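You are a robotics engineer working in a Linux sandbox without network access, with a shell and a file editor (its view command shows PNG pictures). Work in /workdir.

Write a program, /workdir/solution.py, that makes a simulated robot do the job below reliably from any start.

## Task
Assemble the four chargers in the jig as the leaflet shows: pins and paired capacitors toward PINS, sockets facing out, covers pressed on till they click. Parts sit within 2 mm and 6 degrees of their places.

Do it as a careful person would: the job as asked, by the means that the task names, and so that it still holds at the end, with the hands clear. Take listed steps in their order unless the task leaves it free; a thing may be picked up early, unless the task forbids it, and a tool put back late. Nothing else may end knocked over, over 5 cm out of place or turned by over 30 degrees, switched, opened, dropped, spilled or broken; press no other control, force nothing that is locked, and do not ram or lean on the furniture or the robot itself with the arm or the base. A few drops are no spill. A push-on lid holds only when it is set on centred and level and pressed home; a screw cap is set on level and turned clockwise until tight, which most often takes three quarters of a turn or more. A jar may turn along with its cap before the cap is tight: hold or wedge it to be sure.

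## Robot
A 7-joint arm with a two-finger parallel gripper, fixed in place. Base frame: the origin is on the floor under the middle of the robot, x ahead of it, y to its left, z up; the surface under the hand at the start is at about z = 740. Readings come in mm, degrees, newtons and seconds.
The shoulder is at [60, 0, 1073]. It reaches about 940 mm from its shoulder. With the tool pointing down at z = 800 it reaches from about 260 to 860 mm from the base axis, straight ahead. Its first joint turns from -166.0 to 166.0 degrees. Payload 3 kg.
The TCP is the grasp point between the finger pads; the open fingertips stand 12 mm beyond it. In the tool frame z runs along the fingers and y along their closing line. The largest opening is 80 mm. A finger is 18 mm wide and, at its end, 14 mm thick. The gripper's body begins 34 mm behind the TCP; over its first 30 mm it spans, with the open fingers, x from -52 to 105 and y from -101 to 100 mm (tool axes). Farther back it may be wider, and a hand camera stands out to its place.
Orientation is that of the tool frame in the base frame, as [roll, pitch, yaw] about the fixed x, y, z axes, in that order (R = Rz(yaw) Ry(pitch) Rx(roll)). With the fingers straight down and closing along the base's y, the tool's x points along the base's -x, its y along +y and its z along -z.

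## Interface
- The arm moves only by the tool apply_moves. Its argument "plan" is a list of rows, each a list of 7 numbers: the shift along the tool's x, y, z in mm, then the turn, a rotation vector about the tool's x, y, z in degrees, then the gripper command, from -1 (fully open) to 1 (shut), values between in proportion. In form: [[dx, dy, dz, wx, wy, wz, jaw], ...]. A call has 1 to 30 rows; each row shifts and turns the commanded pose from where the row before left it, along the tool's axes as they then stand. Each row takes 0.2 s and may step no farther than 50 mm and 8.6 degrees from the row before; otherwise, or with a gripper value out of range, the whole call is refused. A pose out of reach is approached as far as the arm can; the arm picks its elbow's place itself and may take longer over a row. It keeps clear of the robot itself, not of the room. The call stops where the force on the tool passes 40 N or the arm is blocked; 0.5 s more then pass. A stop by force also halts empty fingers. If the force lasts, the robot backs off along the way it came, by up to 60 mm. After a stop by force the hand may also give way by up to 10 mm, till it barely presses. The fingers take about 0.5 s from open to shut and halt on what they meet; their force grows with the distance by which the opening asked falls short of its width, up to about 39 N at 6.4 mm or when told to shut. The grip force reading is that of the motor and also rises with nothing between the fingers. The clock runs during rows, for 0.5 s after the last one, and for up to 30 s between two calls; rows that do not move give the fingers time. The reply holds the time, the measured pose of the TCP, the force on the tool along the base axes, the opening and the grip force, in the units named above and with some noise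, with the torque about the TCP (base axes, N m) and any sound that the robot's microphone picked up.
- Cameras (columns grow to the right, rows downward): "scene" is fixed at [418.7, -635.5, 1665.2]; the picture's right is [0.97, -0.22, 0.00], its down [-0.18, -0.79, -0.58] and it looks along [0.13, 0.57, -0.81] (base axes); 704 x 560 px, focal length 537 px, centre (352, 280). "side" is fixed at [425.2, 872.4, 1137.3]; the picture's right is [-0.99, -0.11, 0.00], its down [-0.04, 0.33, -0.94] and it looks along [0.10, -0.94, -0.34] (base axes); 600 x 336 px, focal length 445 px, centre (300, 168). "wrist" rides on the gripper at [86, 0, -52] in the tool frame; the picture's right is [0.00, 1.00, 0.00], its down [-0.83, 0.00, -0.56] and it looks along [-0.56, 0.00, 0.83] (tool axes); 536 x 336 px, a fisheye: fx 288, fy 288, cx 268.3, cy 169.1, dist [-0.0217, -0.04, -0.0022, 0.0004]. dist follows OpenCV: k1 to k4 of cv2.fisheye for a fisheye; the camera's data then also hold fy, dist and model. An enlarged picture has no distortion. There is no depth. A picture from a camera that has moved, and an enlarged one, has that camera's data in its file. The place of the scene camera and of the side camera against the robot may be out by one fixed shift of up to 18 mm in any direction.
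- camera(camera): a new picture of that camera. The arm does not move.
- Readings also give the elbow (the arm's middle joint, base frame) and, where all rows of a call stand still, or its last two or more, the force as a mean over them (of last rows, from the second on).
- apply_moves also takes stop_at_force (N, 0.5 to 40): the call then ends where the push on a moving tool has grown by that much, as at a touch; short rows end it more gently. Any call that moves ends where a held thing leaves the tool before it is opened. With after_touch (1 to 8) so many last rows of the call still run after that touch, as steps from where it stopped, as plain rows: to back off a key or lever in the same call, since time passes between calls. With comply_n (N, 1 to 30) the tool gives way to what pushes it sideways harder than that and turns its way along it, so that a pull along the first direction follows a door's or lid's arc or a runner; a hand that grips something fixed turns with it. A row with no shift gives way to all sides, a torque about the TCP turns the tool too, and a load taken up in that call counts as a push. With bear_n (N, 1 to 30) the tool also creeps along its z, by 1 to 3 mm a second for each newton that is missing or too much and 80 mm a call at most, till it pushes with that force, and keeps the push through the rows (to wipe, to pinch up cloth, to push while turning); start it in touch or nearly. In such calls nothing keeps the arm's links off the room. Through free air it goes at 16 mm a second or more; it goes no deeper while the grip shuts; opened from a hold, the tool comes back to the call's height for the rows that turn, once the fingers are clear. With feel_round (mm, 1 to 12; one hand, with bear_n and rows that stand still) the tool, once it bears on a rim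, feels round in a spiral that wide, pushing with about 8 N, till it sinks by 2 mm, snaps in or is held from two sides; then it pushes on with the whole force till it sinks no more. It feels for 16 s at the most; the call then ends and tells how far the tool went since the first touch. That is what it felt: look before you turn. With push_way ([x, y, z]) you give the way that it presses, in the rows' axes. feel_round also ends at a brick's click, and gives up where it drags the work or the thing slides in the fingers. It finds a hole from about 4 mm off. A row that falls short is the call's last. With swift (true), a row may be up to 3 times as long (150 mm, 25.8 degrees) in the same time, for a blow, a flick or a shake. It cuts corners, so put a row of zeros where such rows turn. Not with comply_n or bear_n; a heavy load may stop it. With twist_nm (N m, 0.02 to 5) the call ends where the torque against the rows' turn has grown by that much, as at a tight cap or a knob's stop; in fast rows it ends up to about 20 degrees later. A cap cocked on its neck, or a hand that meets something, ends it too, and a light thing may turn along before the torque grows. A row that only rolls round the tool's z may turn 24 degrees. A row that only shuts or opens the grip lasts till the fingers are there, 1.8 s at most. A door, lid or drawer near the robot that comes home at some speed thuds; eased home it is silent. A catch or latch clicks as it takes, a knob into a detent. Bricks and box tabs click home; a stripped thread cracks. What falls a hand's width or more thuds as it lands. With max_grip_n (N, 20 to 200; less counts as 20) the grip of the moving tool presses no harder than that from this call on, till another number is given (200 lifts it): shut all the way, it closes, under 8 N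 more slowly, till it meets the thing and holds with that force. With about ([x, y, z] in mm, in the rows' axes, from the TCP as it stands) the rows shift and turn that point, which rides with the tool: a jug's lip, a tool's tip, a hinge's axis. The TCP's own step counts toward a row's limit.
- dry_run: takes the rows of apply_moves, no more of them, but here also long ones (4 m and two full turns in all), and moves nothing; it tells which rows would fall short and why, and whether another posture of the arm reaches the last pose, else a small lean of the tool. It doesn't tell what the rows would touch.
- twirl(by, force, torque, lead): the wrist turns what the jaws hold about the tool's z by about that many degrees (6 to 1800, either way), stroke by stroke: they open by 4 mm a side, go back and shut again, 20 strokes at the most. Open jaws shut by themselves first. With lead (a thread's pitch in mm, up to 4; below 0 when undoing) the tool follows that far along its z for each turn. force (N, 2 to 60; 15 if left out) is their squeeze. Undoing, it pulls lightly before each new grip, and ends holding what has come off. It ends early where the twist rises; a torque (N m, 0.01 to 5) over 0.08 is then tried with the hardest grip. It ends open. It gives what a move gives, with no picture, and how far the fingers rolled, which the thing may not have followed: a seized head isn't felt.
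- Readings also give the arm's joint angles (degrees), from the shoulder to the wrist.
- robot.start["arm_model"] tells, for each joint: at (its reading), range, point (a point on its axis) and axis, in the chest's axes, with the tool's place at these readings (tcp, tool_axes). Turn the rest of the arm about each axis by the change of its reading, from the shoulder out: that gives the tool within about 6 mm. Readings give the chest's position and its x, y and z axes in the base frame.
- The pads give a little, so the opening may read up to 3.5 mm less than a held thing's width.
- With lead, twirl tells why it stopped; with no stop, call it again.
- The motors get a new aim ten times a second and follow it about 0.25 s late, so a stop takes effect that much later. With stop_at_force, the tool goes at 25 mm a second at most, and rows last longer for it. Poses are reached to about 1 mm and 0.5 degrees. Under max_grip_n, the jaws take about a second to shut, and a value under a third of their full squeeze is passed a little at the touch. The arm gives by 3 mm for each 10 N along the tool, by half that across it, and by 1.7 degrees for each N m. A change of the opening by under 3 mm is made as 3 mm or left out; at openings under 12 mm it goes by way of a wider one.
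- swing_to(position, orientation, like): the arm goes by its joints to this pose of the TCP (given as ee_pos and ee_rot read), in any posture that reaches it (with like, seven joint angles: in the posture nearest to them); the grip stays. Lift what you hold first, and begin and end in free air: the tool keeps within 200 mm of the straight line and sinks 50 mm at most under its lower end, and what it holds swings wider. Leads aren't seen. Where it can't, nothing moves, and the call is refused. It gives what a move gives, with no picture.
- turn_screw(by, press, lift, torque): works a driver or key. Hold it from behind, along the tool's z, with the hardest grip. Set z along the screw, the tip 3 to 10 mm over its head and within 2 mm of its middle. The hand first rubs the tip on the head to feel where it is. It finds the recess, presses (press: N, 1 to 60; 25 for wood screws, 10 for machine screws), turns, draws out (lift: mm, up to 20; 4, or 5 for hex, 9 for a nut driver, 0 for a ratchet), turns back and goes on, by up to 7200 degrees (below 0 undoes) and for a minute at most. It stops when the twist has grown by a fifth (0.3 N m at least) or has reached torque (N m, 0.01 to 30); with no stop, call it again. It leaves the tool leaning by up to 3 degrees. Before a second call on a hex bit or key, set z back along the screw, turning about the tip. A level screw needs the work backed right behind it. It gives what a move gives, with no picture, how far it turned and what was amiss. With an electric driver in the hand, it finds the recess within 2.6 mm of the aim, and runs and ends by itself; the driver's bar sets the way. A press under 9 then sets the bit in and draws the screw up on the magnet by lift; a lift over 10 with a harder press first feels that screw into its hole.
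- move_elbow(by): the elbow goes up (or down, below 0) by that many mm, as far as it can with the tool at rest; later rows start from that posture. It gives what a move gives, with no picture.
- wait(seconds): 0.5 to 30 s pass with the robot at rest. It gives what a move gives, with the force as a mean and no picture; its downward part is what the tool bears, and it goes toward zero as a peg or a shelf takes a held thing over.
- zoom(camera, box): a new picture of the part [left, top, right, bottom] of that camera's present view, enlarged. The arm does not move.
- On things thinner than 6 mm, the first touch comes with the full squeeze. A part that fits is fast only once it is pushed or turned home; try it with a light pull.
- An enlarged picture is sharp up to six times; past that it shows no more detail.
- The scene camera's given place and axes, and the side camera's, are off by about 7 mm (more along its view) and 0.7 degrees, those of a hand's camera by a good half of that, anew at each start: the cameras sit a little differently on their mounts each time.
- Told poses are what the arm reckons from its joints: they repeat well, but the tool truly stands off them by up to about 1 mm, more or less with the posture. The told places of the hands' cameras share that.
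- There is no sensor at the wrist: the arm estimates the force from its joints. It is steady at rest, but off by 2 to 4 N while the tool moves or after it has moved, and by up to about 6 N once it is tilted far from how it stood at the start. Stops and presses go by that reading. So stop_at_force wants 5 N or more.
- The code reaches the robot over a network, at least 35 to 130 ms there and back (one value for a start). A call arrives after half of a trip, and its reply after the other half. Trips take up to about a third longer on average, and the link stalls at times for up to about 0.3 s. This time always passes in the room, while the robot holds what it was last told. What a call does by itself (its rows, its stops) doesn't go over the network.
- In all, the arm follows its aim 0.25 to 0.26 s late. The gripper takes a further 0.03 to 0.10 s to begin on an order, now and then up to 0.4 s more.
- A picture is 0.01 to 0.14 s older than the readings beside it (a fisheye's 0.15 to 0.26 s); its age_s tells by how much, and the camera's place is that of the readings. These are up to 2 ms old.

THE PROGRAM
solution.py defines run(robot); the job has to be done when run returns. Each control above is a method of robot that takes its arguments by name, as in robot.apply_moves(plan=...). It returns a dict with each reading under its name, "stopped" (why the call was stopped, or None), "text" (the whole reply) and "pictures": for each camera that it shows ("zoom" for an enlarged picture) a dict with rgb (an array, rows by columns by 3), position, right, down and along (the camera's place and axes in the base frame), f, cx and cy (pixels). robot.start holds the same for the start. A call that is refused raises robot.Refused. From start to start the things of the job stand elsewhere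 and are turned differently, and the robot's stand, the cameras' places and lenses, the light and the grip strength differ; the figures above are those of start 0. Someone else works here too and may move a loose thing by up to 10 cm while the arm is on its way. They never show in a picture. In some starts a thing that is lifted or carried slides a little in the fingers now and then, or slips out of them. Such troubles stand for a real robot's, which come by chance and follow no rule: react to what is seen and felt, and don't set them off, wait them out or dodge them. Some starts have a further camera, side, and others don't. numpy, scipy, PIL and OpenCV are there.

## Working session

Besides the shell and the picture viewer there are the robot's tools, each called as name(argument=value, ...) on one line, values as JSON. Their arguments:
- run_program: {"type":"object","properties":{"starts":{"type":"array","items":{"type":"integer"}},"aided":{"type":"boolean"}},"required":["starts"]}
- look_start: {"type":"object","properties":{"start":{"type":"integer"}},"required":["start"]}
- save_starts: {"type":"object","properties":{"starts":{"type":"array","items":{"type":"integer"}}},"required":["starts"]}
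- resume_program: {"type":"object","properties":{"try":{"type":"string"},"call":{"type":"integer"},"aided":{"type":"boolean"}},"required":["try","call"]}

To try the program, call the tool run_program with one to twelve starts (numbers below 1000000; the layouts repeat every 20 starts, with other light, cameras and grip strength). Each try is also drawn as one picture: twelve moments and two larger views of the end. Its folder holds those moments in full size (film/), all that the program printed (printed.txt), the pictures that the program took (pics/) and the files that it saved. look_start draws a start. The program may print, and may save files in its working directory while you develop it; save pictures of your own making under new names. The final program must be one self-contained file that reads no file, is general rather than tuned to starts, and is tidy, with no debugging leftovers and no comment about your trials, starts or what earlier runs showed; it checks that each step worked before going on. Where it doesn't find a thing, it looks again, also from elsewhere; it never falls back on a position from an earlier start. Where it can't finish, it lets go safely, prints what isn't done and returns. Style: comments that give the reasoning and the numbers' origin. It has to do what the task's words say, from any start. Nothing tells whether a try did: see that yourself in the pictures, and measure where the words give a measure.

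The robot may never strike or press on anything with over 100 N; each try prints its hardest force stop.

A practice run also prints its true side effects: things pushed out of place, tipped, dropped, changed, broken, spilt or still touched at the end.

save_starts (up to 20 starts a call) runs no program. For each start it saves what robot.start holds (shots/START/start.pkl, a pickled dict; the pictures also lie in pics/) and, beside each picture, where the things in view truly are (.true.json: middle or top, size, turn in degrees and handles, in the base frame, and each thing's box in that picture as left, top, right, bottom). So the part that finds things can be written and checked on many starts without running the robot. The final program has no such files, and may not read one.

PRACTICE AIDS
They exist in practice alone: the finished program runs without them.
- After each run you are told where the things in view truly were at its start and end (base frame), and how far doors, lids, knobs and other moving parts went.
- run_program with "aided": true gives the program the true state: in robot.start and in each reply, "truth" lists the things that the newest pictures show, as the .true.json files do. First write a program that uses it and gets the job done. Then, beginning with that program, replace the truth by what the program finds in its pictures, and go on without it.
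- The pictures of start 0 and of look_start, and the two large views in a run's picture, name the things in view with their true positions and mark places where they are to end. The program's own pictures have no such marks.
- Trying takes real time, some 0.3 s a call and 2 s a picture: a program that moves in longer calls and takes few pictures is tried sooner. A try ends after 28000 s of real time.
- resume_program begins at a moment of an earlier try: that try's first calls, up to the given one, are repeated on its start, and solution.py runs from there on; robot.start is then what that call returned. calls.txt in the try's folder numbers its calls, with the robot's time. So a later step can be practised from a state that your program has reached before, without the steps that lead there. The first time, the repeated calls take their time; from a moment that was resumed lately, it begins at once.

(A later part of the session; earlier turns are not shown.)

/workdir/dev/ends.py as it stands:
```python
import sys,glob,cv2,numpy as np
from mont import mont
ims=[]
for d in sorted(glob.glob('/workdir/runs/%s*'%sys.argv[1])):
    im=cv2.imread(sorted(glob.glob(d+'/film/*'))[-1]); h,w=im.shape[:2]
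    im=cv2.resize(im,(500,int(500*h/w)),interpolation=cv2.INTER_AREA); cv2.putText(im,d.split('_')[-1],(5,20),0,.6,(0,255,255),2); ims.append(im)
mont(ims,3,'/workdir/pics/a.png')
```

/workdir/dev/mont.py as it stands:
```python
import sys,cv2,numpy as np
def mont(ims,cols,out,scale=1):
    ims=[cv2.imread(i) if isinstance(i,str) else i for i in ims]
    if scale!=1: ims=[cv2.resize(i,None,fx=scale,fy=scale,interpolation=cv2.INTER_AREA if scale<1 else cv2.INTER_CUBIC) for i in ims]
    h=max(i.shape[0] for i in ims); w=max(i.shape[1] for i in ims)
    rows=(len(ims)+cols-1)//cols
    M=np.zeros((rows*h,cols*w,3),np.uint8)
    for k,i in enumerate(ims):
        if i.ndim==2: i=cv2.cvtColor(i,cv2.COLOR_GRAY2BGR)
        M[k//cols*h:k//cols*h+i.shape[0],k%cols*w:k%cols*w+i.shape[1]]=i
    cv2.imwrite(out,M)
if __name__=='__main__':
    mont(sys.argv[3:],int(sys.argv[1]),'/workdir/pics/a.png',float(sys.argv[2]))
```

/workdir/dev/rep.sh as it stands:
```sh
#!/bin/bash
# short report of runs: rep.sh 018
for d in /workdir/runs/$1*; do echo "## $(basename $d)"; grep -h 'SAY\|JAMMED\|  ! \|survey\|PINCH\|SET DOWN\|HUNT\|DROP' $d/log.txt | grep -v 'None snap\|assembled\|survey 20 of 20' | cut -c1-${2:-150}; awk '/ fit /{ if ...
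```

run_program(starts=[241,243,246,248,254,259,251,253,255,279])

```text
start 241: the program ran to its end; ended at 889 s after 535 calls; force stops 0; side effects: none; picture: runs/039_start241/film.png
truly, at the start (base frame, mm): white lower shell middle [425.0, 17.0, 747.0], turned -54.0 degrees; charger board middle [475.0, 288.0, 749.0], turned -55.0 degrees; flat pin block middle [785.0, -44.0, 749.0], turned 86.0 degrees; white socket block middle [728.0, -67.0, 749.0], turned 15.0 degrees; white lower shell middle [653.0, 370.0, 747.0], turned 134.0 degrees; charger board middle [608.0, -462.0, 749.0], turned -86.0 degrees; flat pin block middle [479.0, -357.0, 749.0], turned -19.0 degrees; white socket block middle [710.0, -303.0, 749.0], turned 59.0 degrees; black lower shell middle [557.0, 170.0, 747.0], turned -175.0 degrees; charger board middle [691.0, 276.0, 749.0], turned -92.0 degrees; round pin block middle [828.0, 151.0, 749.0], turned 53.0 degrees; black socket block middle [770.0, 260.0, 749.0], turned -110.0 degrees; black lower shell middle [692.0, 153.0, 747.0], turned -94.0 degrees; charger board middle [466.0, -431.0, 749.0], turned 102.0 degrees; round pin block middle [743.0, -176.0, 749.0], turned -30.0 degrees; black socket block middle [733.0, 58.0, 749.0], turned -8.0 degrees
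truly, at the end (base frame, mm): white lower shell middle [600.0, -84.0, 757.0], turned -90.0 degrees; charger board middle [601.0, -229.0, 761.0], turned -90.0 degrees; flat pin block middle [654.0, -13.0, 762.0], turned -90.0 degrees; white socket block middle [555.0, -85.0, 762.0], turned 90.0 degrees; white lower shell middle [600.0, -12.0, 757.0], turned 90.0 degrees; charger board middle [601.0, -84.0, 761.0], turned -90.0 degrees; flat pin block middle [654.0, -84.0, 762.0], turned -90.0 degrees; white socket block middle [555.0, -13.0, 762.0], turned 90.0 degrees; black lower shell middle [600.0, -228.0, 757.0], turned 90.0 degrees; charger board middle [600.0, -13.0, 761.0], turned -89.0 degrees; round pin block middle [665.0, -229.0, 762.0], turned -90.0 degrees; black socket block middle [555.0, -229.0, 762.0], turned 90.0 degrees; black lower shell middle [600.0, -156.0, 757.0], turned -90.0 degrees; charger board middle [600.0, -157.0, 761.0], turned -90.0 degrees; round pin block middle [663.0, -157.0, 762.0], turned -90.0 degrees; black socket block middle [554.0, -156.0, 762.0], turned 90.0 degrees
Nest 1: assembled.
Nest 2: assembled.
Nest 3: assembled.
Nest 4: assembled.

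start 243: the program ran to its end; ended at 853 s after 543 calls; force stops 1, the hardest at 40 N; side effects: none; picture: runs/039_start243/film.png
truly, at the start (base frame, mm): white lower shell middle [451.0, 182.0, 747.0], turned 95.0 degrees; charger board middle [477.0, 455.0, 749.0], turned -62.0 degrees; flat pin block middle [845.0, -252.0, 749.0], turned 53.0 degrees; white socket block middle [806.0, 174.0, 749.0], turned -66.0 degrees; white lower shell middle [416.0, 313.0, 747.0], turned 91.0 degrees; charger board middle [595.0, -326.0, 749.0], turned 87.0 degrees; flat pin block middle [815.0, -84.0, 749.0], turned -139.0 degrees; white socket block middle [484.0, 97.0, 749.0], turned 175.0 degrees; black lower shell middle [613.0, 300.0, 747.0], turned -20.0 degrees; charger board middle [696.0, 490.0, 749.0], turned 109.0 degrees; round pin block middle [770.0, 92.0, 749.0], turned -89.0 degrees; black socket block middle [754.0, 191.0, 749.0], turned -172.0 degrees; black lower shell middle [744.0, 279.0, 747.0], turned 79.0 degrees; charger board middle [589.0, -259.0, 749.0], turned 73.0 degrees; round pin block middle [787.0, 15.0, 749.0], turned 39.0 degrees; black socket block middle [718.0, 14.0, 749.0], turned -65.0 degrees
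truly, at the end (base frame, mm): white lower shell middle [600.0, 138.0, 757.0], turned -90.0 degrees; charger board middle [600.0, 67.0, 761.0], turned -90.0 degrees; flat pin block middle [654.0, 66.0, 762.0], turned -90.0 degrees; white socket block middle [554.0, 138.0, 762.0], turned 90.0 degrees; white lower shell middle [600.0, 66.0, 757.0], turned 90.0 degrees; charger board middle [599.0, 138.0, 761.0], turned -90.0 degrees; flat pin block middle [653.0, 138.0, 762.0], turned -90.0 degrees; white socket block middle [555.0, 67.0, 762.0], turned 90.0 degrees; black lower shell middle [600.0, -77.0, 757.0], turned -90.0 degrees; charger board middle [601.0, -77.0, 761.0], turned -90.0 degrees; round pin block middle [664.0, -5.0, 762.0], turned -90.0 degrees; black socket block middle [555.0, -78.0, 762.0], turned 90.0 degrees; black lower shell middle [600.0, -5.0, 757.0], turned 90.0 degrees; charger board middle [599.0, -5.0, 761.0], turned -90.0 degrees; round pin block middle [665.0, -77.0, 762.0], turned -90.0 degrees; black socket block middle [554.0, -5.0, 762.0], turned 90.0 degrees
Nest 1: assembled.
Nest 2: assembled.
Nest 3: assembled.
Nest 4: assembled.

start 246: the program ran to its end; ended at 874 s after 552 calls; force stops 0; side effects: none; picture: runs/039_start246/film.png
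truly, at the start (base frame, mm): white lower shell middle [509.0, 148.0, 747.0], turned 141.0 degrees; charger board middle [592.0, 350.0, 749.0], turned 4.0 degrees; flat pin block middle [635.0, 124.0, 749.0], turned -114.0 degrees; white socket block middle [824.0, 42.0, 749.0], turned -87.0 degrees; white lower shell middle [440.0, 260.0, 747.0], turned -78.0 degrees; charger board middle [701.0, -440.0, 749.0], turned 38.0 degrees; flat pin block middle [827.0, -145.0, 749.0], turned 91.0 degrees; white socket block middle [736.0, 33.0, 749.0], turned 64.0 degrees; black lower shell middle [740.0, 131.0, 747.0], turned -122.0 degrees; charger board middle [720.0, 264.0, 749.0], turned 164.0 degrees; round pin block middle [741.0, 394.0, 749.0], turned 44.0 degrees; black socket block middle [502.0, 65.0, 749.0], turned -8.0 degrees; black lower shell middle [577.0, 249.0, 747.0], turned -95.0 degrees; charger board middle [823.0, -255.0, 749.0], turned 16.0 degrees; round pin block middle [768.0, -139.0, 749.0], turned -19.0 degrees; black socket block middle [480.0, -116.0, 749.0], turned -13.0 degrees
truly, at the end (base frame, mm): white lower shell middle [600.0, -34.0, 757.0], turned 90.0 degrees; charger board middle [600.0, -34.0, 761.0], turned -90.0 degrees; flat pin block middle [654.0, 38.0, 762.0], turned -90.0 degrees; white socket block middle [555.0, -35.0, 762.0], turned 90.0 degrees; white lower shell middle [600.0, 38.0, 757.0], turned 90.0 degrees; charger board middle [600.0, -107.0, 761.0], turned -90.0 degrees; flat pin block middle [654.0, -35.0, 762.0], turned -90.0 degrees; white socket block middle [555.0, 38.0, 762.0], turned 90.0 degrees; black lower shell middle [600.0, -106.0, 757.0], turned -90.0 degrees; charger board middle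 [601.0, 38.0, 761.0], turned -90.0 degrees; round pin block middle [665.0, -178.0, 762.0], turned -90.0 degrees; black socket block middle [555.0, -178.0, 762.0], turned 90.0 degrees; black lower shell middle [600.0, -178.0, 757.0], turned -90.0 degrees; charger board middle [600.0, -178.0, 761.0], turned -90.0 degrees; round pin block middle [665.0, -107.0, 762.0], turned -90.0 degrees; black socket block middle [555.0, -106.0, 762.0], turned 90.0 degrees
Nest 1: assembled.
Nest 2: assembled.
Nest 3: assembled.
Nest 4: assembled.

start 248: the program ran to its end; ended at 937 s after 559 calls; force stops 0; side effects: none; picture: runs/039_start248/film.png
truly, at the start (base frame, mm): white lower shell middle [481.0, 34.0, 747.0], turned 155.0 degrees; charger board middle [586.0, 328.0, 749.0], turned -50.0 degrees; flat pin block middle [818.0, -146.0, 749.0], turned -82.0 degrees; white socket block middle [717.0, -99.0, 749.0], turned 69.0 degrees; white lower shell middle [614.0, 147.0, 747.0], turned 30.0 degrees; charger board middle [455.0, -480.0, 749.0], turned -93.0 degrees; flat pin block middle [800.0, -25.0, 749.0], turned -30.0 degrees; white socket block middle [798.0, -224.0, 749.0], turned 59.0 degrees; black lower shell middle [726.0, 76.0, 747.0], turned -4.0 degrees; charger board middle [727.0, 209.0, 749.0], turned -13.0 degrees; round pin block middle [870.0, 168.0, 749.0], turned 56.0 degrees; black socket block middle [822.0, 70.0, 749.0], turned -105.0 degrees; black lower shell middle [722.0, 365.0, 747.0], turned -95.0 degrees; charger board middle [673.0, -504.0, 749.0], turned 101.0 degrees; round pin block middle [739.0, -168.0, 749.0], turned 88.0 degrees; black socket block middle [824.0, -326.0, 749.0], turned 22.0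 degrees
truly, at the end (base frame, mm): white lower shell middle [600.0, -83.0, 757.0], turned 90.0 degrees; charger board middle [601.0, -83.0, 761.0], turned -90.0 degrees; flat pin block middle [654.0, -83.0, 762.0], turned -90.0 degrees; white socket block middle [555.0, -11.0, 762.0], turned 90.0 degrees; white lower shell middle [600.0, -11.0, 757.0], turned -90.0 degrees; charger board middle [600.0, -11.0, 761.0], turned -90.0 degrees; flat pin block middle [654.0, -11.0, 762.0], turned -90.0 degrees; white socket block middle [555.0, -83.0, 762.0], turned 90.0 degrees; black lower shell middle [601.0, -228.0, 757.0], turned -90.0 degrees; charger board middle [601.0, -156.0, 761.0], turned -90.0 degrees; round pin block middle [665.0, -228.0, 762.0], turned -90.0 degrees; black socket block middle [555.0, -156.0, 762.0], turned 90.0 degrees; black lower shell middle [601.0, -156.0, 757.0], turned -90.0 degrees; charger board middle [601.0, -228.0, 761.0], turned -90.0 degrees; round pin block middle [664.0, -156.0, 762.0], turned -90.0 degrees; black socket block middle [555.0, -228.0, 762.0], turned 91.0 degrees
Nest 1: assembled.
Nest 2: assembled.
Nest 3: assembled.
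Nest 4: assembled.

start 254: the program ran to its end; ended at 941 s after 560 calls; force stops 0; side effects: none; picture: runs/039_start254/film.png
truly, at the start (base frame, mm): white lower shell middle [310.0, 596.0, 747.0], turned -42.0 degrees; charger board middle [122.0, 513.0, 749.0], turned -51.0 degrees; flat pin block middle [639.0, 458.0, 749.0], turned -166.0 degrees; white socket block middle [410.0, 350.0, 749.0], turned -5.0 degrees; white lower shell middle [242.0, 846.0, 747.0], turned 129.0 degrees; charger board middle [637.0, 75.0, 749.0], turned 86.0 degrees; flat pin block middle [552.0, 546.0, 749.0], turned 129.0 degrees; white socket block middle [606.0, 563.0, 749.0], turned 124.0 degrees; black lower shell middle [415.0, 677.0, 747.0], turned -43.0 degrees; charger board middle [232.0, 681.0, 749.0], turned -156.0 degrees; round pin block middle [744.0, 472.0, 749.0], turned 22.0 degrees; black socket block middle [460.0, 615.0, 749.0], turned 132.0 degrees; black lower shell middle [333.0, 766.0, 747.0], turned -44.0 degrees; charger board middle [811.0, 230.0, 749.0], turned 123.0 degrees; round pin block middle [531.0, 672.0, 749.0], turned -1.0 degrees; black socket block middle [331.0, 361.0, 749.0], turned -94.0 degrees
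truly, at the end (base frame, mm): white lower shell middle [398.0, 522.0, 757.0], turned 135.0 degrees; charger board middle [499.0, 421.0, 761.0], turned -45.0 degrees; flat pin block middle [487.0, 509.0, 762.0], turned -45.0 degrees; white socket block middle [417.0, 439.0, 762.0], turned 135.0 degrees; white lower shell middle [449.0, 471.0, 757.0], turned -45.0 degrees; charger board middle [398.0, 521.0, 761.0], turned -45.0 degrees; flat pin block middle [436.0, 560.0, 762.0], turned -45.0 degrees; white socket block middle [366.0, 489.0, 762.0], turned 135.0 degrees; black lower shell middle [499.0, 421.0, 757.0], turned 135.0 degrees; charger board middle [449.0, 471.0, 761.0], turned -45.0 degrees; round pin block middle [596.0, 414.0, 762.0], turned -45.0 degrees; black socket block middle [467.0, 388.0, 762.0], turned 136.0 degrees; black lower shell middle [550.0, 369.0, 757.0], turned -45.0 degrees; charger board middle [551.0, 369.0, 761.0], turned -45.0 degrees; round pin block middle [544.0, 466.0, 762.0], turned -44.0 degrees; black socket block middle [518.0, 337.0, 762.0], turned 135.0 degrees
Setback: the black shell is not where it was.
Nest 1: assembled.
Nest 2: assembled.
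Nest 3: assembled.
Nest 4: assembled.

start 259: the program ran to its end; ended at 1315 s after 655 calls; force stops 0; side effects: none; picture: runs/039_start259/film.png
truly, at the start (base frame, mm): white lower shell middle [421.0, 664.0, 747.0], turned 131.0 degrees; charger board middle [219.0, 567.0, 749.0], turned -49.0 degrees; flat pin block middle [628.0, 617.0, 749.0], turned -67.0 degrees; white socket block middle [562.0, 691.0, 749.0], turned -29.0 degrees; white lower shell middle [283.0, 520.0, 747.0], turned -29.0 degrees; charger board middle [734.0, 7.0, 749.0], turned -58.0 degrees; flat pin block middle [784.0, 277.0, 749.0], turned 113.0 degrees; white socket block middle [331.0, 456.0, 749.0], turned 134.0 degrees; black lower shell middle [202.0, 699.0, 747.0], turned 84.0 degrees; charger board middle [331.0, 790.0, 749.0], turned -76.0 degrees; round pin block middle [529.0, 612.0, 749.0], turned 130.0 degrees; black socket block middle [681.0, 481.0, 749.0], turned 32.0 degrees; black lower shell middle [320.0, 377.0, 747.0], turned -137.0 degrees; charger board middle [806.0, 149.0, 749.0], turned 177.0 degrees; round pin block middle [601.0, 553.0, 749.0], turned -36.0 degrees; black socket block middle [429.0, 233.0, 749.0], turned -144.0 degrees
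truly, at the end (base frame, mm): white lower shell middle [469.0, 451.0, 757.0], turned -45.0 degrees; charger board middle [518.0, 401.0, 761.0], turned -45.0 degrees; flat pin block middle [557.0, 438.0, 762.0], turned -45.0 degrees; white socket block middle [486.0, 369.0, 762.0], turned 135.0 degrees; white lower shell middle [519.0, 401.0, 757.0], turned 135.0 degrees; charger board middle [570.0, 350.0, 761.0], turned -45.0 degrees; flat pin block middle [506.0, 489.0, 762.0], turned -45.0 degrees; white socket block middle [436.0, 419.0, 762.0], turned 135.0 degrees; black lower shell middle [571.0, 349.0, 757.0], turned 135.0 degrees; charger board middle [622.0, 299.0, 761.0], turned -45.0 degrees; round pin block middle [616.0, 395.0, 762.0], turned -45.0 degrees; black socket block middle [538.0, 317.0, 762.0], turned 135.0 degrees; black lower shell middle [621.0, 299.0, 757.0], turned 135.0 degrees; charger board middle [469.0, 451.0, 761.0], turned -44.0 degrees; round pin block middle [666.0, 344.0, 762.0], turned -45.0 degrees; black socket block middle [589.0, 267.0, 762.0], turned 135.0 degrees
Setback: the white shell is not where it was.
Setback: the arm was stopped: stopped in row 25: the held thing left the tool; the commanded pose is now the measured one.
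Setback: the black cover could not be gripped where it lay.
Setback: the black cover is not where it was.
Nest 1: assembled.
Nest 2: assembled.
Nest 3: assembled.
Nest 4: assembled.

start 251: the program ran to its end; ended at 1006 s after 604 calls; force stops 0; side effects: none; picture: runs/039_start251/film.png
truly, at the start (base frame, mm): white lower shell middle [596.0, -336.0, 747.0], turned -121.0 degrees; charger board middle [701.0, -117.0, 749.0], turned 9.0 degrees; flat pin block middle [585.0, -517.0, 749.0], turned -87.0 degrees; white socket block middle [517.0, -216.0, 749.0], turned 148.0 degrees; white lower shell middle [607.0, -78.0, 747.0], turned -36.0 degrees; charger board middle [51.0, -617.0, 749.0], turned -132.0 degrees; flat pin block middle [344.0, -376.0, 749.0], turned 136.0 degrees; white socket block middle [394.0, -632.0, 749.0], turned 71.0 degrees; black lower shell middle [708.0, -450.0, 747.0], turned -48.0 degrees; charger board middle [783.0, -251.0, 749.0], turned -39.0 degrees; round pin block middle [491.0, -655.0, 749.0], turned 128.0 degrees; black socket block middle [308.0, -413.0, 749.0], turned -22.0 degrees; black lower shell middle [695.0, -310.0, 747.0], turned -125.0 degrees; charger board middle [234.0, -754.0, 749.0], turned 0.0 degrees; round pin block middle [562.0, -606.0, 749.0], turned -103.0 degrees; black socket block middle [384.0, -264.0, 749.0], turned -158.0 degrees
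truly, at the end (base frame, mm): white lower shell middle [436.0, -414.0, 757.0], turned -135.0 degrees; charger board middle [436.0, -414.0, 761.0], turned -135.0 degrees; flat pin block middle [525.0, -400.0, 762.0], turned -135.0 degrees; white socket block middle [404.0, -382.0, 762.0], turned 45.0 degrees; white lower shell middle [487.0, -362.0, 757.0], turned -135.0 degrees; charger board middle [487.0, -362.0, 761.0], turned -135.0 degrees; flat pin block middle [473.0, -452.0, 762.0], turned -135.0 degrees; white socket block middle [455.0, -330.0, 762.0], turned 45.0 degrees; black lower shell middle [334.0, -515.0, 757.0], turned -135.0 degrees; charger board middle [334.0, -515.0, 761.0], turned -134.0 degrees; round pin block middle [379.0, -560.0, 762.0], turned -135.0 degrees; black socket block middle [302.0, -483.0, 762.0], turned 45.0 degrees; black lower shell middle [385.0, -465.0, 757.0], turned -135.0 degrees; charger board middle [384.0, -465.0, 761.0], turned -135.0 degrees; round pin block middle [430.0, -510.0, 762.0], turned -135.0 degrees; black socket block middle [353.0, -432.0, 762.0], turned 45.0 degrees
Nest 1: assembled.
Nest 2: assembled.
Nest 3: assembled.
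Nest 4: assembled.

start 253: the program ran to its end; ended at 809 s after 534 calls; force stops 0; side effects: none; picture: runs/039_start253/film.png
truly, at the start (base frame, mm): white lower shell middle [555.0, 156.0, 747.0], turned -89.0 degrees; charger board middle [433.0, 119.0, 749.0], turned -53.0 degrees; flat pin block middle [459.0, -36.0, 749.0], turned -13.0 degrees; white socket block middle [755.0, 8.0, 749.0], turned -99.0 degrees; white lower shell middle [480.0, 416.0, 747.0], turned -77.0 degrees; charger board middle [437.0, -444.0, 749.0], turned -101.0 degrees; flat pin block middle [781.0, -237.0, 749.0], turned -114.0 degrees; white socket block middle [629.0, -298.0, 749.0], turned -171.0 degrees; black lower shell middle [773.0, 120.0, 747.0], turned -68.0 degrees; charger board middle [754.0, 307.0, 749.0], turned -83.0 degrees; round pin block middle [729.0, -74.0, 749.0], turned -24.0 degrees; black socket block middle [741.0, 230.0, 749.0], turned -88.0 degrees; black lower shell middle [630.0, 285.0, 747.0], turned -72.0 degrees; charger board middle [683.0, -445.0, 749.0], turned 139.0 degrees; round pin block middle [815.0, -105.0, 749.0], turned -54.0 degrees; black socket block middle [706.0, -4.0, 749.0], turned -164.0 degrees
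truly, at the end (base frame, mm): white lower shell middle [600.0, -34.0, 757.0], turned -90.0 degrees; charger board middle [600.0, -178.0, 761.0], turned -90.0 degrees; flat pin block middle [654.0, -34.0, 762.0], turned -90.0 degrees; white socket block middle [554.0, 37.0, 762.0], turned 90.0 degrees; white lower shell middle [600.0, 38.0, 757.0], turned 90.0 degrees; charger board middle [601.0, -34.0, 761.0], turned -90.0 degrees; flat pin block middle [653.0, 37.0, 762.0], turned -90.0 degrees; white socket block middle [555.0, -34.0, 762.0], turned 90.0 degrees; black lower shell middle [600.0, -178.0, 757.0], turned -90.0 degrees; charger board middle [600.0, 37.0, 761.0], turned -90.0 degrees; round pin block middle [664.0, -178.0, 762.0], turned -90.0 degrees; black socket block middle [555.0, -106.0, 762.0], turned 90.0 degrees; black lower shell middle [600.0, -106.0, 757.0], turned -90.0 degrees; charger board middle [600.0, -106.0, 761.0], turned -90.0 degrees; round pin block middle [664.0, -105.0, 762.0], turned -90.0 degrees; black socket block middle [555.0, -178.0, 762.0], turned 90.0 degrees
Nest 1: assembled.
Nest 2: assembled.
Nest 3: assembled.
Nest 4: assembled.

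start 255: the program ran to its end; ended at 934 s after 572 calls; force stops 0; side effects: none; picture: runs/039_start255/film.png
truly, at the start (base frame, mm): white lower shell middle [494.0, 28.0, 747.0], turned 106.0 degrees; charger board middle [675.0, 247.0, 749.0], turned 63.0 degrees; flat pin block middle [474.0, -87.0, 749.0], turned 158.0 degrees; white socket block middle [837.0, -249.0, 749.0], turned 94.0 degrees; white lower shell middle [502.0, 166.0, 747.0], turned 118.0 degrees; charger board middle [506.0, -544.0, 749.0], turned -79.0 degrees; flat pin block middle [789.0, -224.0, 749.0], turned -103.0 degrees; white socket block middle [596.0, -420.0, 749.0], turned -35.0 degrees; black lower shell middle [730.0, -33.0, 747.0], turned 19.0 degrees; charger board middle [749.0, 106.0, 749.0], turned -4.0 degrees; round pin block middle [803.0, -156.0, 749.0], turned 172.0 degrees; black socket block middle [621.0, -368.0, 749.0], turned 34.0 degrees; black lower shell middle [642.0, 101.0, 747.0], turned -67.0 degrees; charger board middle [711.0, -563.0, 749.0], turned -84.0 degrees; round pin block middle [720.0, -187.0, 749.0], turned 107.0 degrees; black socket block middle [820.0, 121.0, 749.0], turned 19.0 degrees
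truly, at the end (base frame, mm): white lower shell middle [600.0, -134.0, 757.0], turned 90.0 degrees; charger board middle [600.0, -134.0, 761.0], turned -90.0 degrees; flat pin block middle [654.0, -134.0, 762.0], turned -90.0 degrees; white socket block middle [554.0, -134.0, 762.0], turned 90.0 degrees; white lower shell middle [600.0, -62.0, 757.0], turned 90.0 degrees; charger board middle [601.0, -63.0, 761.0], turned -90.0 degrees; flat pin block middle [654.0, -63.0, 762.0], turned -90.0 degrees; white socket block middle [555.0, -63.0, 762.0], turned 90.0 degrees; black lower shell middle [601.0, -278.0, 757.0], turned 90.0 degrees; charger board middle [601.0, -207.0, 761.0], turned -90.0 degrees; round pin block middle [665.0, -279.0, 762.0], turned -90.0 degrees; black socket block middle [555.0, -207.0, 762.0], turned 90.0 degrees; black lower shell middle [600.0, -206.0, 757.0], turned -90.0 degrees; charger board middle [600.0, -278.0, 761.0], turned -91.0 degrees; round pin block middle [664.0, -206.0, 762.0], turned -90.0 degrees; black socket block middle [555.0, -278.0, 762.0], turned 90.0 degrees
Nest 1: assembled.
Nest 2: assembled.
Nest 3: assembled.
Nest 4: assembled.

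start 279: the program ran to its end; ended at 1136 s after 656 calls; force stops 0; side effects: none; picture: runs/039_start279/film.png
truly, at the start (base frame, mm): white lower shell middle [421.0, 664.0, 747.0], turned 131.0 degrees; charger board middle [219.0, 567.0, 749.0], turned -49.0 degrees; flat pin block middle [628.0, 617.0, 749.0], turned -67.0 degrees; white socket block middle [562.0, 691.0, 749.0], turned -29.0 degrees; white lower shell middle [283.0, 520.0, 747.0], turned -29.0 degrees; charger board middle [734.0, 7.0, 749.0], turned -58.0 degrees; flat pin block middle [784.0, 277.0, 749.0], turned 113.0 degrees; white socket block middle [331.0, 456.0, 749.0], turned 134.0 degrees; black lower shell middle [202.0, 699.0, 747.0], turned 84.0 degrees; charger board middle [331.0, 790.0, 749.0], turned -76.0 degrees; round pin block middle [529.0, 612.0, 749.0], turned 130.0 degrees; black socket block middle [681.0, 481.0, 749.0], turned 32.0 degrees; black lower shell middle [320.0, 377.0, 747.0], turned -137.0 degrees; charger board middle [806.0, 149.0, 749.0], turned 177.0 degrees; round pin block middle [601.0, 553.0, 749.0], turned -36.0 degrees; black socket block middle [429.0, 233.0, 749.0], turned -144.0 degrees
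truly, at the end (base frame, mm): white lower shell middle [468.0, 452.0, 757.0], turned -45.0 degrees; charger board middle [468.0, 452.0, 761.0], turned -45.0 degrees; flat pin block middle [557.0, 439.0, 762.0], turned -45.0 degrees; white socket block middle [486.0, 369.0, 762.0], turned 135.0 degrees; white lower shell middle [519.0, 401.0, 757.0], turned 135.0 degrees; charger board middle [519.0, 401.0, 761.0], turned -45.0 degrees; flat pin block middle [506.0, 490.0, 762.0], turned -45.0 degrees; white socket block middle [436.0, 419.0, 762.0], turned 135.0 degrees; black lower shell middle [570.0, 350.0, 757.0], turned 135.0 degrees; charger board middle [621.0, 299.0, 761.0], turned -45.0 degrees; round pin block middle [666.0, 345.0, 762.0], turned -45.0 degrees; black socket block middle [538.0, 317.0, 762.0], turned 135.0 degrees; black lower shell middle [621.0, 299.0, 757.0], turned 135.0 degrees; charger board middle [571.0, 350.0, 761.0], turned -45.0 degrees; round pin block middle [615.0, 395.0, 762.0], turned -45.0 degrees; black socket block middle [588.0, 266.0, 762.0], turned 135.0 degrees
Setback: the white shell is not where it was.
Setback: the black cover could not be gripped where it lay.
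Nest 1: assembled.
Nest 2: assembled.
Nest 3: assembled.
Nest 4: assembled.
```

```bash
cd /workdir/dev; ./rep.sh 039 170; ./rep.sh 038_start2[01][267]; for d in ../runs/039*; do grep -c snap $d/log.txt; done | tr '\n' ' '; python3 ends.py 039
```

```text
## 039_start241
[312 520]  PINCH [827. 150. 750.] price 20 at [18.  4. 15.] line 67 pitch -12 roll 0 w 56
[317 533]  SET DOWN [719. 144. 740.] up [-0. -0.  1.] pitch -12 roll 0 tcp z 756 2s
[320 539]   ! stopped in row 8: the force on the tool changed by as much as was asked; the commanded pos   55.4 [701. 136. 755.]
   done: 4
## 039_start243
[21 46]   ! stopped in row 8: the force on the tool passed its limit at 40 N (the readings are from af   0.0 [599.  30. 762.]
[276 448]  PINCH [ 844. -251.  750.] price 27 at [24.  1. 19.] line 8 pitch -12 roll 0 w 15
[281 465]  SET DOWN [ 619. -341.  740.] up [-0. -0.  1.] pitch -12 roll 0 tcp z 760 4s
[284 473]   ! stopped in row 8: the force on the tool changed by as much as was asked; the commanded pos   13.3 [ 626. -318.  759.]
   done: 4
## 039_start246
[223 360]  PINCH [ 822. -255.  750.] price 18 at [-2.  3. 23.] line 82 pitch -12 roll 0 w 69
[228 372]  SET DOWN [ 461. -466.  740.] up [ 0. -0.  1.] pitch -12 roll 0 tcp z 763 14s
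[231 383]   ! stopped in row 8: the force on the tool changed by as much as was asked; the commanded pos   67.7 [ 459. -470.  763.]
[330 538]  PINCH [741. 394. 750.] price 12 at [-2.  0. 26.] line 0 pitch -12 roll 0 w 34
[533 849]  JAMMED [ 0.6 -0.4  8.8]
   done: 4
## 039_start248
[236 369]  JAMMED [ 0.7 -0.2 10.3]
[324 523]  PINCH [869. 169. 749.] price 48 at [21.  8. 16.] line 60 pitch 48 roll 0 w 57
[329 559]  SET DOWN [634. 173. 740.] up [-0.  0.  1.] pitch 44 roll 0 tcp z 758 23s
[431 740]  PINCH [ 822. -326.  750.] price 17 at [ 0. -6. 23.] line -90 pitch -24 roll 0 w 13
[436 751]  SET DOWN [ 606. -355.  740.] up [0. 0. 1.] pitch -24 roll 0 tcp z 763 1s
[439 757]   ! stopped in row 8: the force on the tool changed by as much as was asked; the commanded pos   12.0 [ 601. -359.  764.]
   done: 4
## 039_start251
[132 238]  PINCH [ 708. -451.  747.] price 21 at [-39.  -1.  19.] line 0 pitch 0 roll -6 w 47
[137 273]  SET DOWN [ 644. -305.  740.] up [-0.  0.  1.] pitch 0 roll -6 tcp z 759 0s
[140 278]   ! stopped in row 8: the force on the tool changed by as much as was asked; the commanded pos   45.2 [ 672. -280.  759.]
[237 431]  PINCH [ 783. -251.  750.] price 16 at [-3.  1. 24.] line 82 pitch 0 roll 0 w 69
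[242 439]  SET DOWN [ 678. -226.  740.] up [0. 0. 1.] pitch 0 roll 0 tcp z 764 0s
[245 443]   ! stopped in row 8: the force on the tool changed by as much as was asked; the commanded pos   67.3 [ 676. -226.  764.]
[295 519]  PINCH [ 344. -376.  750.] price 16 at [  0. -17.  21.] line 90 pitch 12 roll 0 w 13
[300 527]  SET DOWN [ 579. -275.  740.] up [0. 0. 1.] pitch 12 roll 0 tcp z 761 2s
[303 534]   ! stopped in row 8: the force on the tool changed by as much as was asked; the commanded pos   12.0 [ 562. -268.  761.]
[353 607]  PINCH [ 492. -655.  749.] price 16 at [ 9.  1. 22.] line 90 pitch -12 roll 0 w 31
[358 616]  SET DOWN [ 639. -324.  740.] up [-0.  0.  1.] pitch -12 roll 0 tcp z 762 2s
[361 623]   ! stopped in row 8: the force on the tool changed by as much as was asked; the commanded pos   29.6 [ 630. -328.  762.]
[585 980]  JAMMED [0.  0.1 6.3]
   done: 4
## 039_start253
[498 751]  PINCH [ 812. -355.  746.] price 16 at [-14.   0.  18.] line 0 pitch -18 roll 0 w 46
[503 762]  SET DOWN [ 622. -338.  740.] up [0. 0. 1.] pitch -20 roll 0 tcp z 758 1s
[506 768]   ! stopped in row 8: the force on the tool changed by as much as was asked; the commanded pos   45.3 [ 610. -348.  758.]
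   done: 4
## 039_start254
[84 168]  PINCH [241. 846. 747.] price 22 at [-18.  -0.  20.] line -0 pitch 48 roll 0 w 46
[89 192]  SET DOWN [-35. 577. 740.] up [ 0. -0.  1.] pitch 48 roll 0 tcp z 760 17s
[92 206]   ! stopped in row 8: the force on the tool changed by as much as was asked; the commanded pos   45.2 [-49. 589. 760.]
[119 247] SAY Setback: the black shell is not where it was.
[128 268] HUNT 1 black shell 4 views ('off', array([-54.,  19.,  -3.]), 'up', array([ 0., -0.,  1.]), '0.75') 104s
[340 621]  PINCH [743. 472. 749.] price 17 at [ 9.  0. 22.] line -90 pitch 18 roll 0 w 31
[345 630]  SET DOWN [685. 149. 740.] up [-0.  0.  1.] pitch 16 roll 0 tcp z 762 0s
[348 636]   ! stopped in row 8: the force on the tool changed by as much as was asked; the commanded pos   29.9 [693. 152. 762.]
[119 247]    fit 17 inspect 0.14 | -0.7 -7.1 0.1 -0.0 -0.0 1.0
   done: 4
## 039_start255
[222 365]  PINCH [ 712. -562.  750.] price 31 at [ 7. -3. 25.] line -75 pitch 42 roll 0 w 49
[227 392]  SET DOWN [ 415. -518.  740.] up [-0.  0.  1.] pitch 40 roll 0 tcp z 766 8s
[327 560]  PINCH [ 804. -155.  749.] price 16 at [ 9.  2. 22.] line 90 pitch 12 roll 0 w 31
[332 570]  SET DOWN [734.  52. 740.] up [-0.  0.  1.] pitch 12 roll 0 tcp z 762 2s
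[335 576]   ! stopped in row 8: the force on the tool changed by as much as was asked; the commanded pos   29.8 [728.  45. 761.]
[432 729]  PINCH [820. 121. 750.] price 15 at [  0. -17.  20.] line -90 pitch 0 roll 0 w 13
[437 736]  SET DOWN [702. 123. 740.] up [0. 0. 1.] pitch 0 roll 0 tcp z 760 0s
[440 740]   ! stopped in row 8: the force on the tool changed by as much as was asked; the commanded pos   11.8 [687. 117. 761.]
[553 908]  JAMMED [-0.2 -0.6  4.3]
   done: 4
## 039_start259
[82 149] SAY Setback: the white shell is not where it was.
[93 174] HUNT 1 white shell 5 views ('off', array([-34., -60.,  -3.]), 'up', array([-0., -0.,  1.]), '0.86') 89s
[125 253]   ! stopped in row 25: the held thing left the tool; the commanded pose is now the measured on   0.0 [569. 349. 793.]
[125 259] SAY Setback: the arm was stopped: stopped in row 25: the held thing left the tool; the commanded pose is now the measured one.
[137 283] HUNT 2 black shell 5 views ('off', array([ 22., -21.,   7.]), 'up', array([0., 0., 1.]), '0.84') 32s
[258 523]  PINCH [331. 789. 749.] price 20 at [-6. -4. 22.] line 60 pitch -18 roll 0 w 66
[263 535]  SET DOWN [251. 630. 740.] up [-0. -0.  1.] pitch -16 roll 0 tcp z 764 8s
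[317 630]  PINCH [627. 616. 748.] price 19 at [ 0.  0. 16.] line 30 pitch 24 roll 0 w 36
[322 640]  SET DOWN [391. 555. 740.] up [-0. -0.  1.] pitch 24 roll 0 tcp z 756 3s
[325 647]   ! stopped in row 8: the force on the tool changed by as much as was asked; the commanded pos   34.8 [392. 554. 756.]
[422 795]  PINCH [562. 690. 749.] price 23 at [ 8. -0. 25.] line -0 pitch -24 roll 0 w 34
[427 806]  SET DOWN [364. 585. 740.] up [ 0. -0.  1.] pitch -24 roll 0 tcp z 765 1s
[430 813]   ! stopped in row 8: the force on the tool changed by as much as was asked; the commanded pos   32.8 [368. 578. 765.]
[465 870]  SET DOWN [353. 505. 740.] up [-0. -0.  1.] pitch -4 roll 0 tcp z 761 9s
[467 883]   ! stopped in row 8: the force on the tool changed by as much as was asked; the commanded pos   32.8 [351. 502. 764.]
[543 1017]  PINCH [630. 178. 747.] price 14 at [18.  0. 18.] line -0 pitch 0 roll 0 w 46
[548 1025]  SET DOWN [648. 121. 740.] up [-0.  0.  1.] pitch 0 roll 0 tcp z 757 0s
[551 1029]   ! stopped in row 8: the force on the tool changed by as much as was asked; the commanded pos   45.2 [631. 114. 757.]
[599 1105] SAY PUSH (array([894., 131., 758.]), 'pitch 45 roll 0', 80, array([-27.,  48.,   0.])) 17s
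[602 1142]   ! stopped in row 12: the force on the tool changed by as much as was asked; the commanded po   80.0 [872. 171. 762.]
[602 1146] SAY Setback: the black cover could not be gripped where it lay.
[608 1165] HUNT 3 black cover 2 views ('off', array([22.,  4., -3.]), 'up', array([-0.  ,  0.02,  1.  ]), '0.77') 15s
[609 1201]  PINCH [909. 258. 747.] price 43 at [45. -2. 20.] line -15 pitch -24 roll -6 w 50
[614 1208]  SET DOWN [693. 167. 740.] up [-0.  0.  1.] pitch -24 roll -6 tcp z 760 1s
[617 1215]   ! stopped in row 8: the force on the tool changed by as much as was asked; the commanded pos   45.2 [694. 122. 759.]
[621 1224] SAY Setback: the black cover is not where it was.
[630 1248] HUNT 4 black cover 4 views ('off', array([10.,  6., -3.]), 'up', array([-0.,  0.,  1.]), '0.80') 26s
[82 149]    fit 9 inspect 0.19 | 3.9 -1.5 0.5 -0.0 -0.0 0.3
[621 1224]    fit 176 inspect 0.19 | -6.3 3.5 0.1 -0.0 0.0 -3.9
   done: 4
## 039_start279
[82 141] SAY Setback: the white shell is not where it was.
[93 165] HUNT 1 white shell 5 views ('off', array([-25., -46.,  -3.]), 'up', array([-0., -0.,  1.]), '0.89') 104s
[227 386]  JAMMED [0.4 0.9 1.7]
[239 398]   ! stopped in row 2: it sank and bears again, or is held from two sides; the commanded pose i   17.2 [566. 339. 776.]
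[245 428]  PINCH [332. 790. 750.] price 20 at [-7. -4. 22.] line 60 pitch 18 roll 0 w 66
[250 440]  SET DOWN [252. 631. 740.] up [-0. -0.  1.] pitch 16 roll 0 tcp z 763 8s
[303 530]  PINCH [628. 616. 749.] price 20 at [-6.  0. 26.] line -0 pitch -18 roll 0 w 34
[308 539]  SET DOWN [391. 552. 740.] up [0. 0. 1.] pitch -20 roll 0 tcp z 766 1s
[311 544]   ! stopped in row 8: the force on the tool changed by as much as was asked; the commanded pos   32.8 [386. 552. 767.]
[408 682]  PINCH [563. 690. 749.] price 22 at [ 3. -2. 17.] line -30 pitch 30 roll 0 w 36
[413 692]  SET DOWN [399. 552. 740.] up [-0.  0.  1.] pitch 32 roll 0 tcp z 757 1s
[416 697]   ! stopped in row 8: the force on the tool changed by as much as was asked; the commanded pos   34.6 [394. 551. 758.]
[515 859]  PINCH [630. 179. 747.] price 14 at [18. -0. 18.] line 0 pitch 0 roll 0 w 46
[520 867]  SET DOWN [647. 121. 740.] up [-0. -0.  1.] pitch 0 roll 0 tcp z 758 0s
[523 870]   ! stopped in row 8: the force on the tool changed by as much as was asked; the commanded pos   45.2 [630. 115. 758.]
[571 940] SAY PUSH (array([896., 132., 758.]), 'pitch 45 roll 0', 80, array([-27.,  48.,   0.])) 15s
[574 978]   ! stopped in row 13: the force on the tool changed by as much as was asked; the commanded po   80.1 [871. 174. 761.]
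[574 981] SAY Setback: the black cover could not be gripped where it lay.
[617 1027] survey 1 of 1 []
[620 1064]  PINCH [910. 264. 746.] price 41 at [-48.   2.  17.] line -15 pitch -24 roll 0 w 49
[625 1088]  SET DOWN [693. 167. 740.] up [ 0. -0.  1.] pitch -24 roll 0 tcp z 759 1s
[628 1095]   ! stopped in row 8: the force on the tool changed by as much as was asked; the commanded pos   46.3 [695. 119. 758.]
[82 141]    fit 9 inspect 0.33 | -4.3 -0.3 0.1 -0.0 0.0 -0.1
   done: 4
## 038_start202
[227 462]  PINCH [ 750. -487.  750.] price 29 at [-15.  -3.  25.] line 0 pitch -18 roll 0 w 18
[321 667]  PINCH [ 818. -160.  749.] price 16 at [ 9. -1. 22.] line 90 pitch -12 roll 0 w 31
[326 681]  SET DOWN [719. 115. 741.] up [-0.  0.  1.] pitch -12 roll 0 tcp z 762 1s
[329 688]   ! stopped in row 8: the force on the tool changed by as much as was asked; the commanded pos   29.8 [712. 120. 762.]
   done: 4
## 038_start206
   done: 0
## 038_start207
[224 466]  PINCH [856. 209. 750.] price 22 at [22. -6. 24.] line -37 pitch 24 roll 0 w 22
[229 488]  SET DOWN [692.  55. 740.] up [ 0. -0.  1.] pitch 24 roll 0 tcp z 765 1s
[232 495]   ! stopped in row 8: the force on the tool changed by as much as was asked; the commanded pos   20.4 [711.  40. 765.]
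[312 641]   ! stopped in row 6: the held thing left the tool; the commanded pose is now the measured one   0.0 [572. 462. 808.]
[312 644] SAY Setback: the arm was stopped: stopped in row 6: the held thing left the tool; the commanded pose is now the measured one.
[322 669] HUNT 1 round pin block 4 views ('off', array([ 3., 18., -1.]), 'up', array([-0.,  0.,  1.]), '0.78') 38s
[456 978]  PINCH [539. 717. 750.] price 23 at [ 3.  2. 17.] line 30 pitch 30 roll 0 w 36
[461 991]  SET DOWN [363. 586. 740.] up [0. 0. 1.] pitch 28 roll 0 tcp z 758 1s
[464 999]   ! stopped in row 8: the force on the tool changed by as much as was asked; the commanded pos   34.8 [359. 586. 758.]
[560 1189]  PINCH [809. 391. 747.] price 16 at [-4.  0. 18.] line -0 pitch -24 roll 0 w 46
[565 1203]  SET DOWN [681. 225. 740.] up [-0.  0.  1.] pitch -24 roll 0 tcp z 758 0s
[568 1209]   ! stopped in row 8: the force on the tool changed by as much as was asked; the commanded pos   45.6 [680. 220. 758.]
   done: 4
## 038_start216
[129 240]  PINCH [823. 240. 747.] price 17 at [-1.  1. 19.] line -0 pitch 0 roll -6 w 47
[134 277]  SET DOWN [654. 288. 740.] up [-0.  0.  1.] pitch 0 roll -6 tcp z 760 1s
[137 283]   ! stopped in row 8: the force on the tool changed by as much as was asked; the commanded pos   45.2 [653. 288. 759.]
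   done: 4
4 4 4 4 4 4 4 4 4 4 
```

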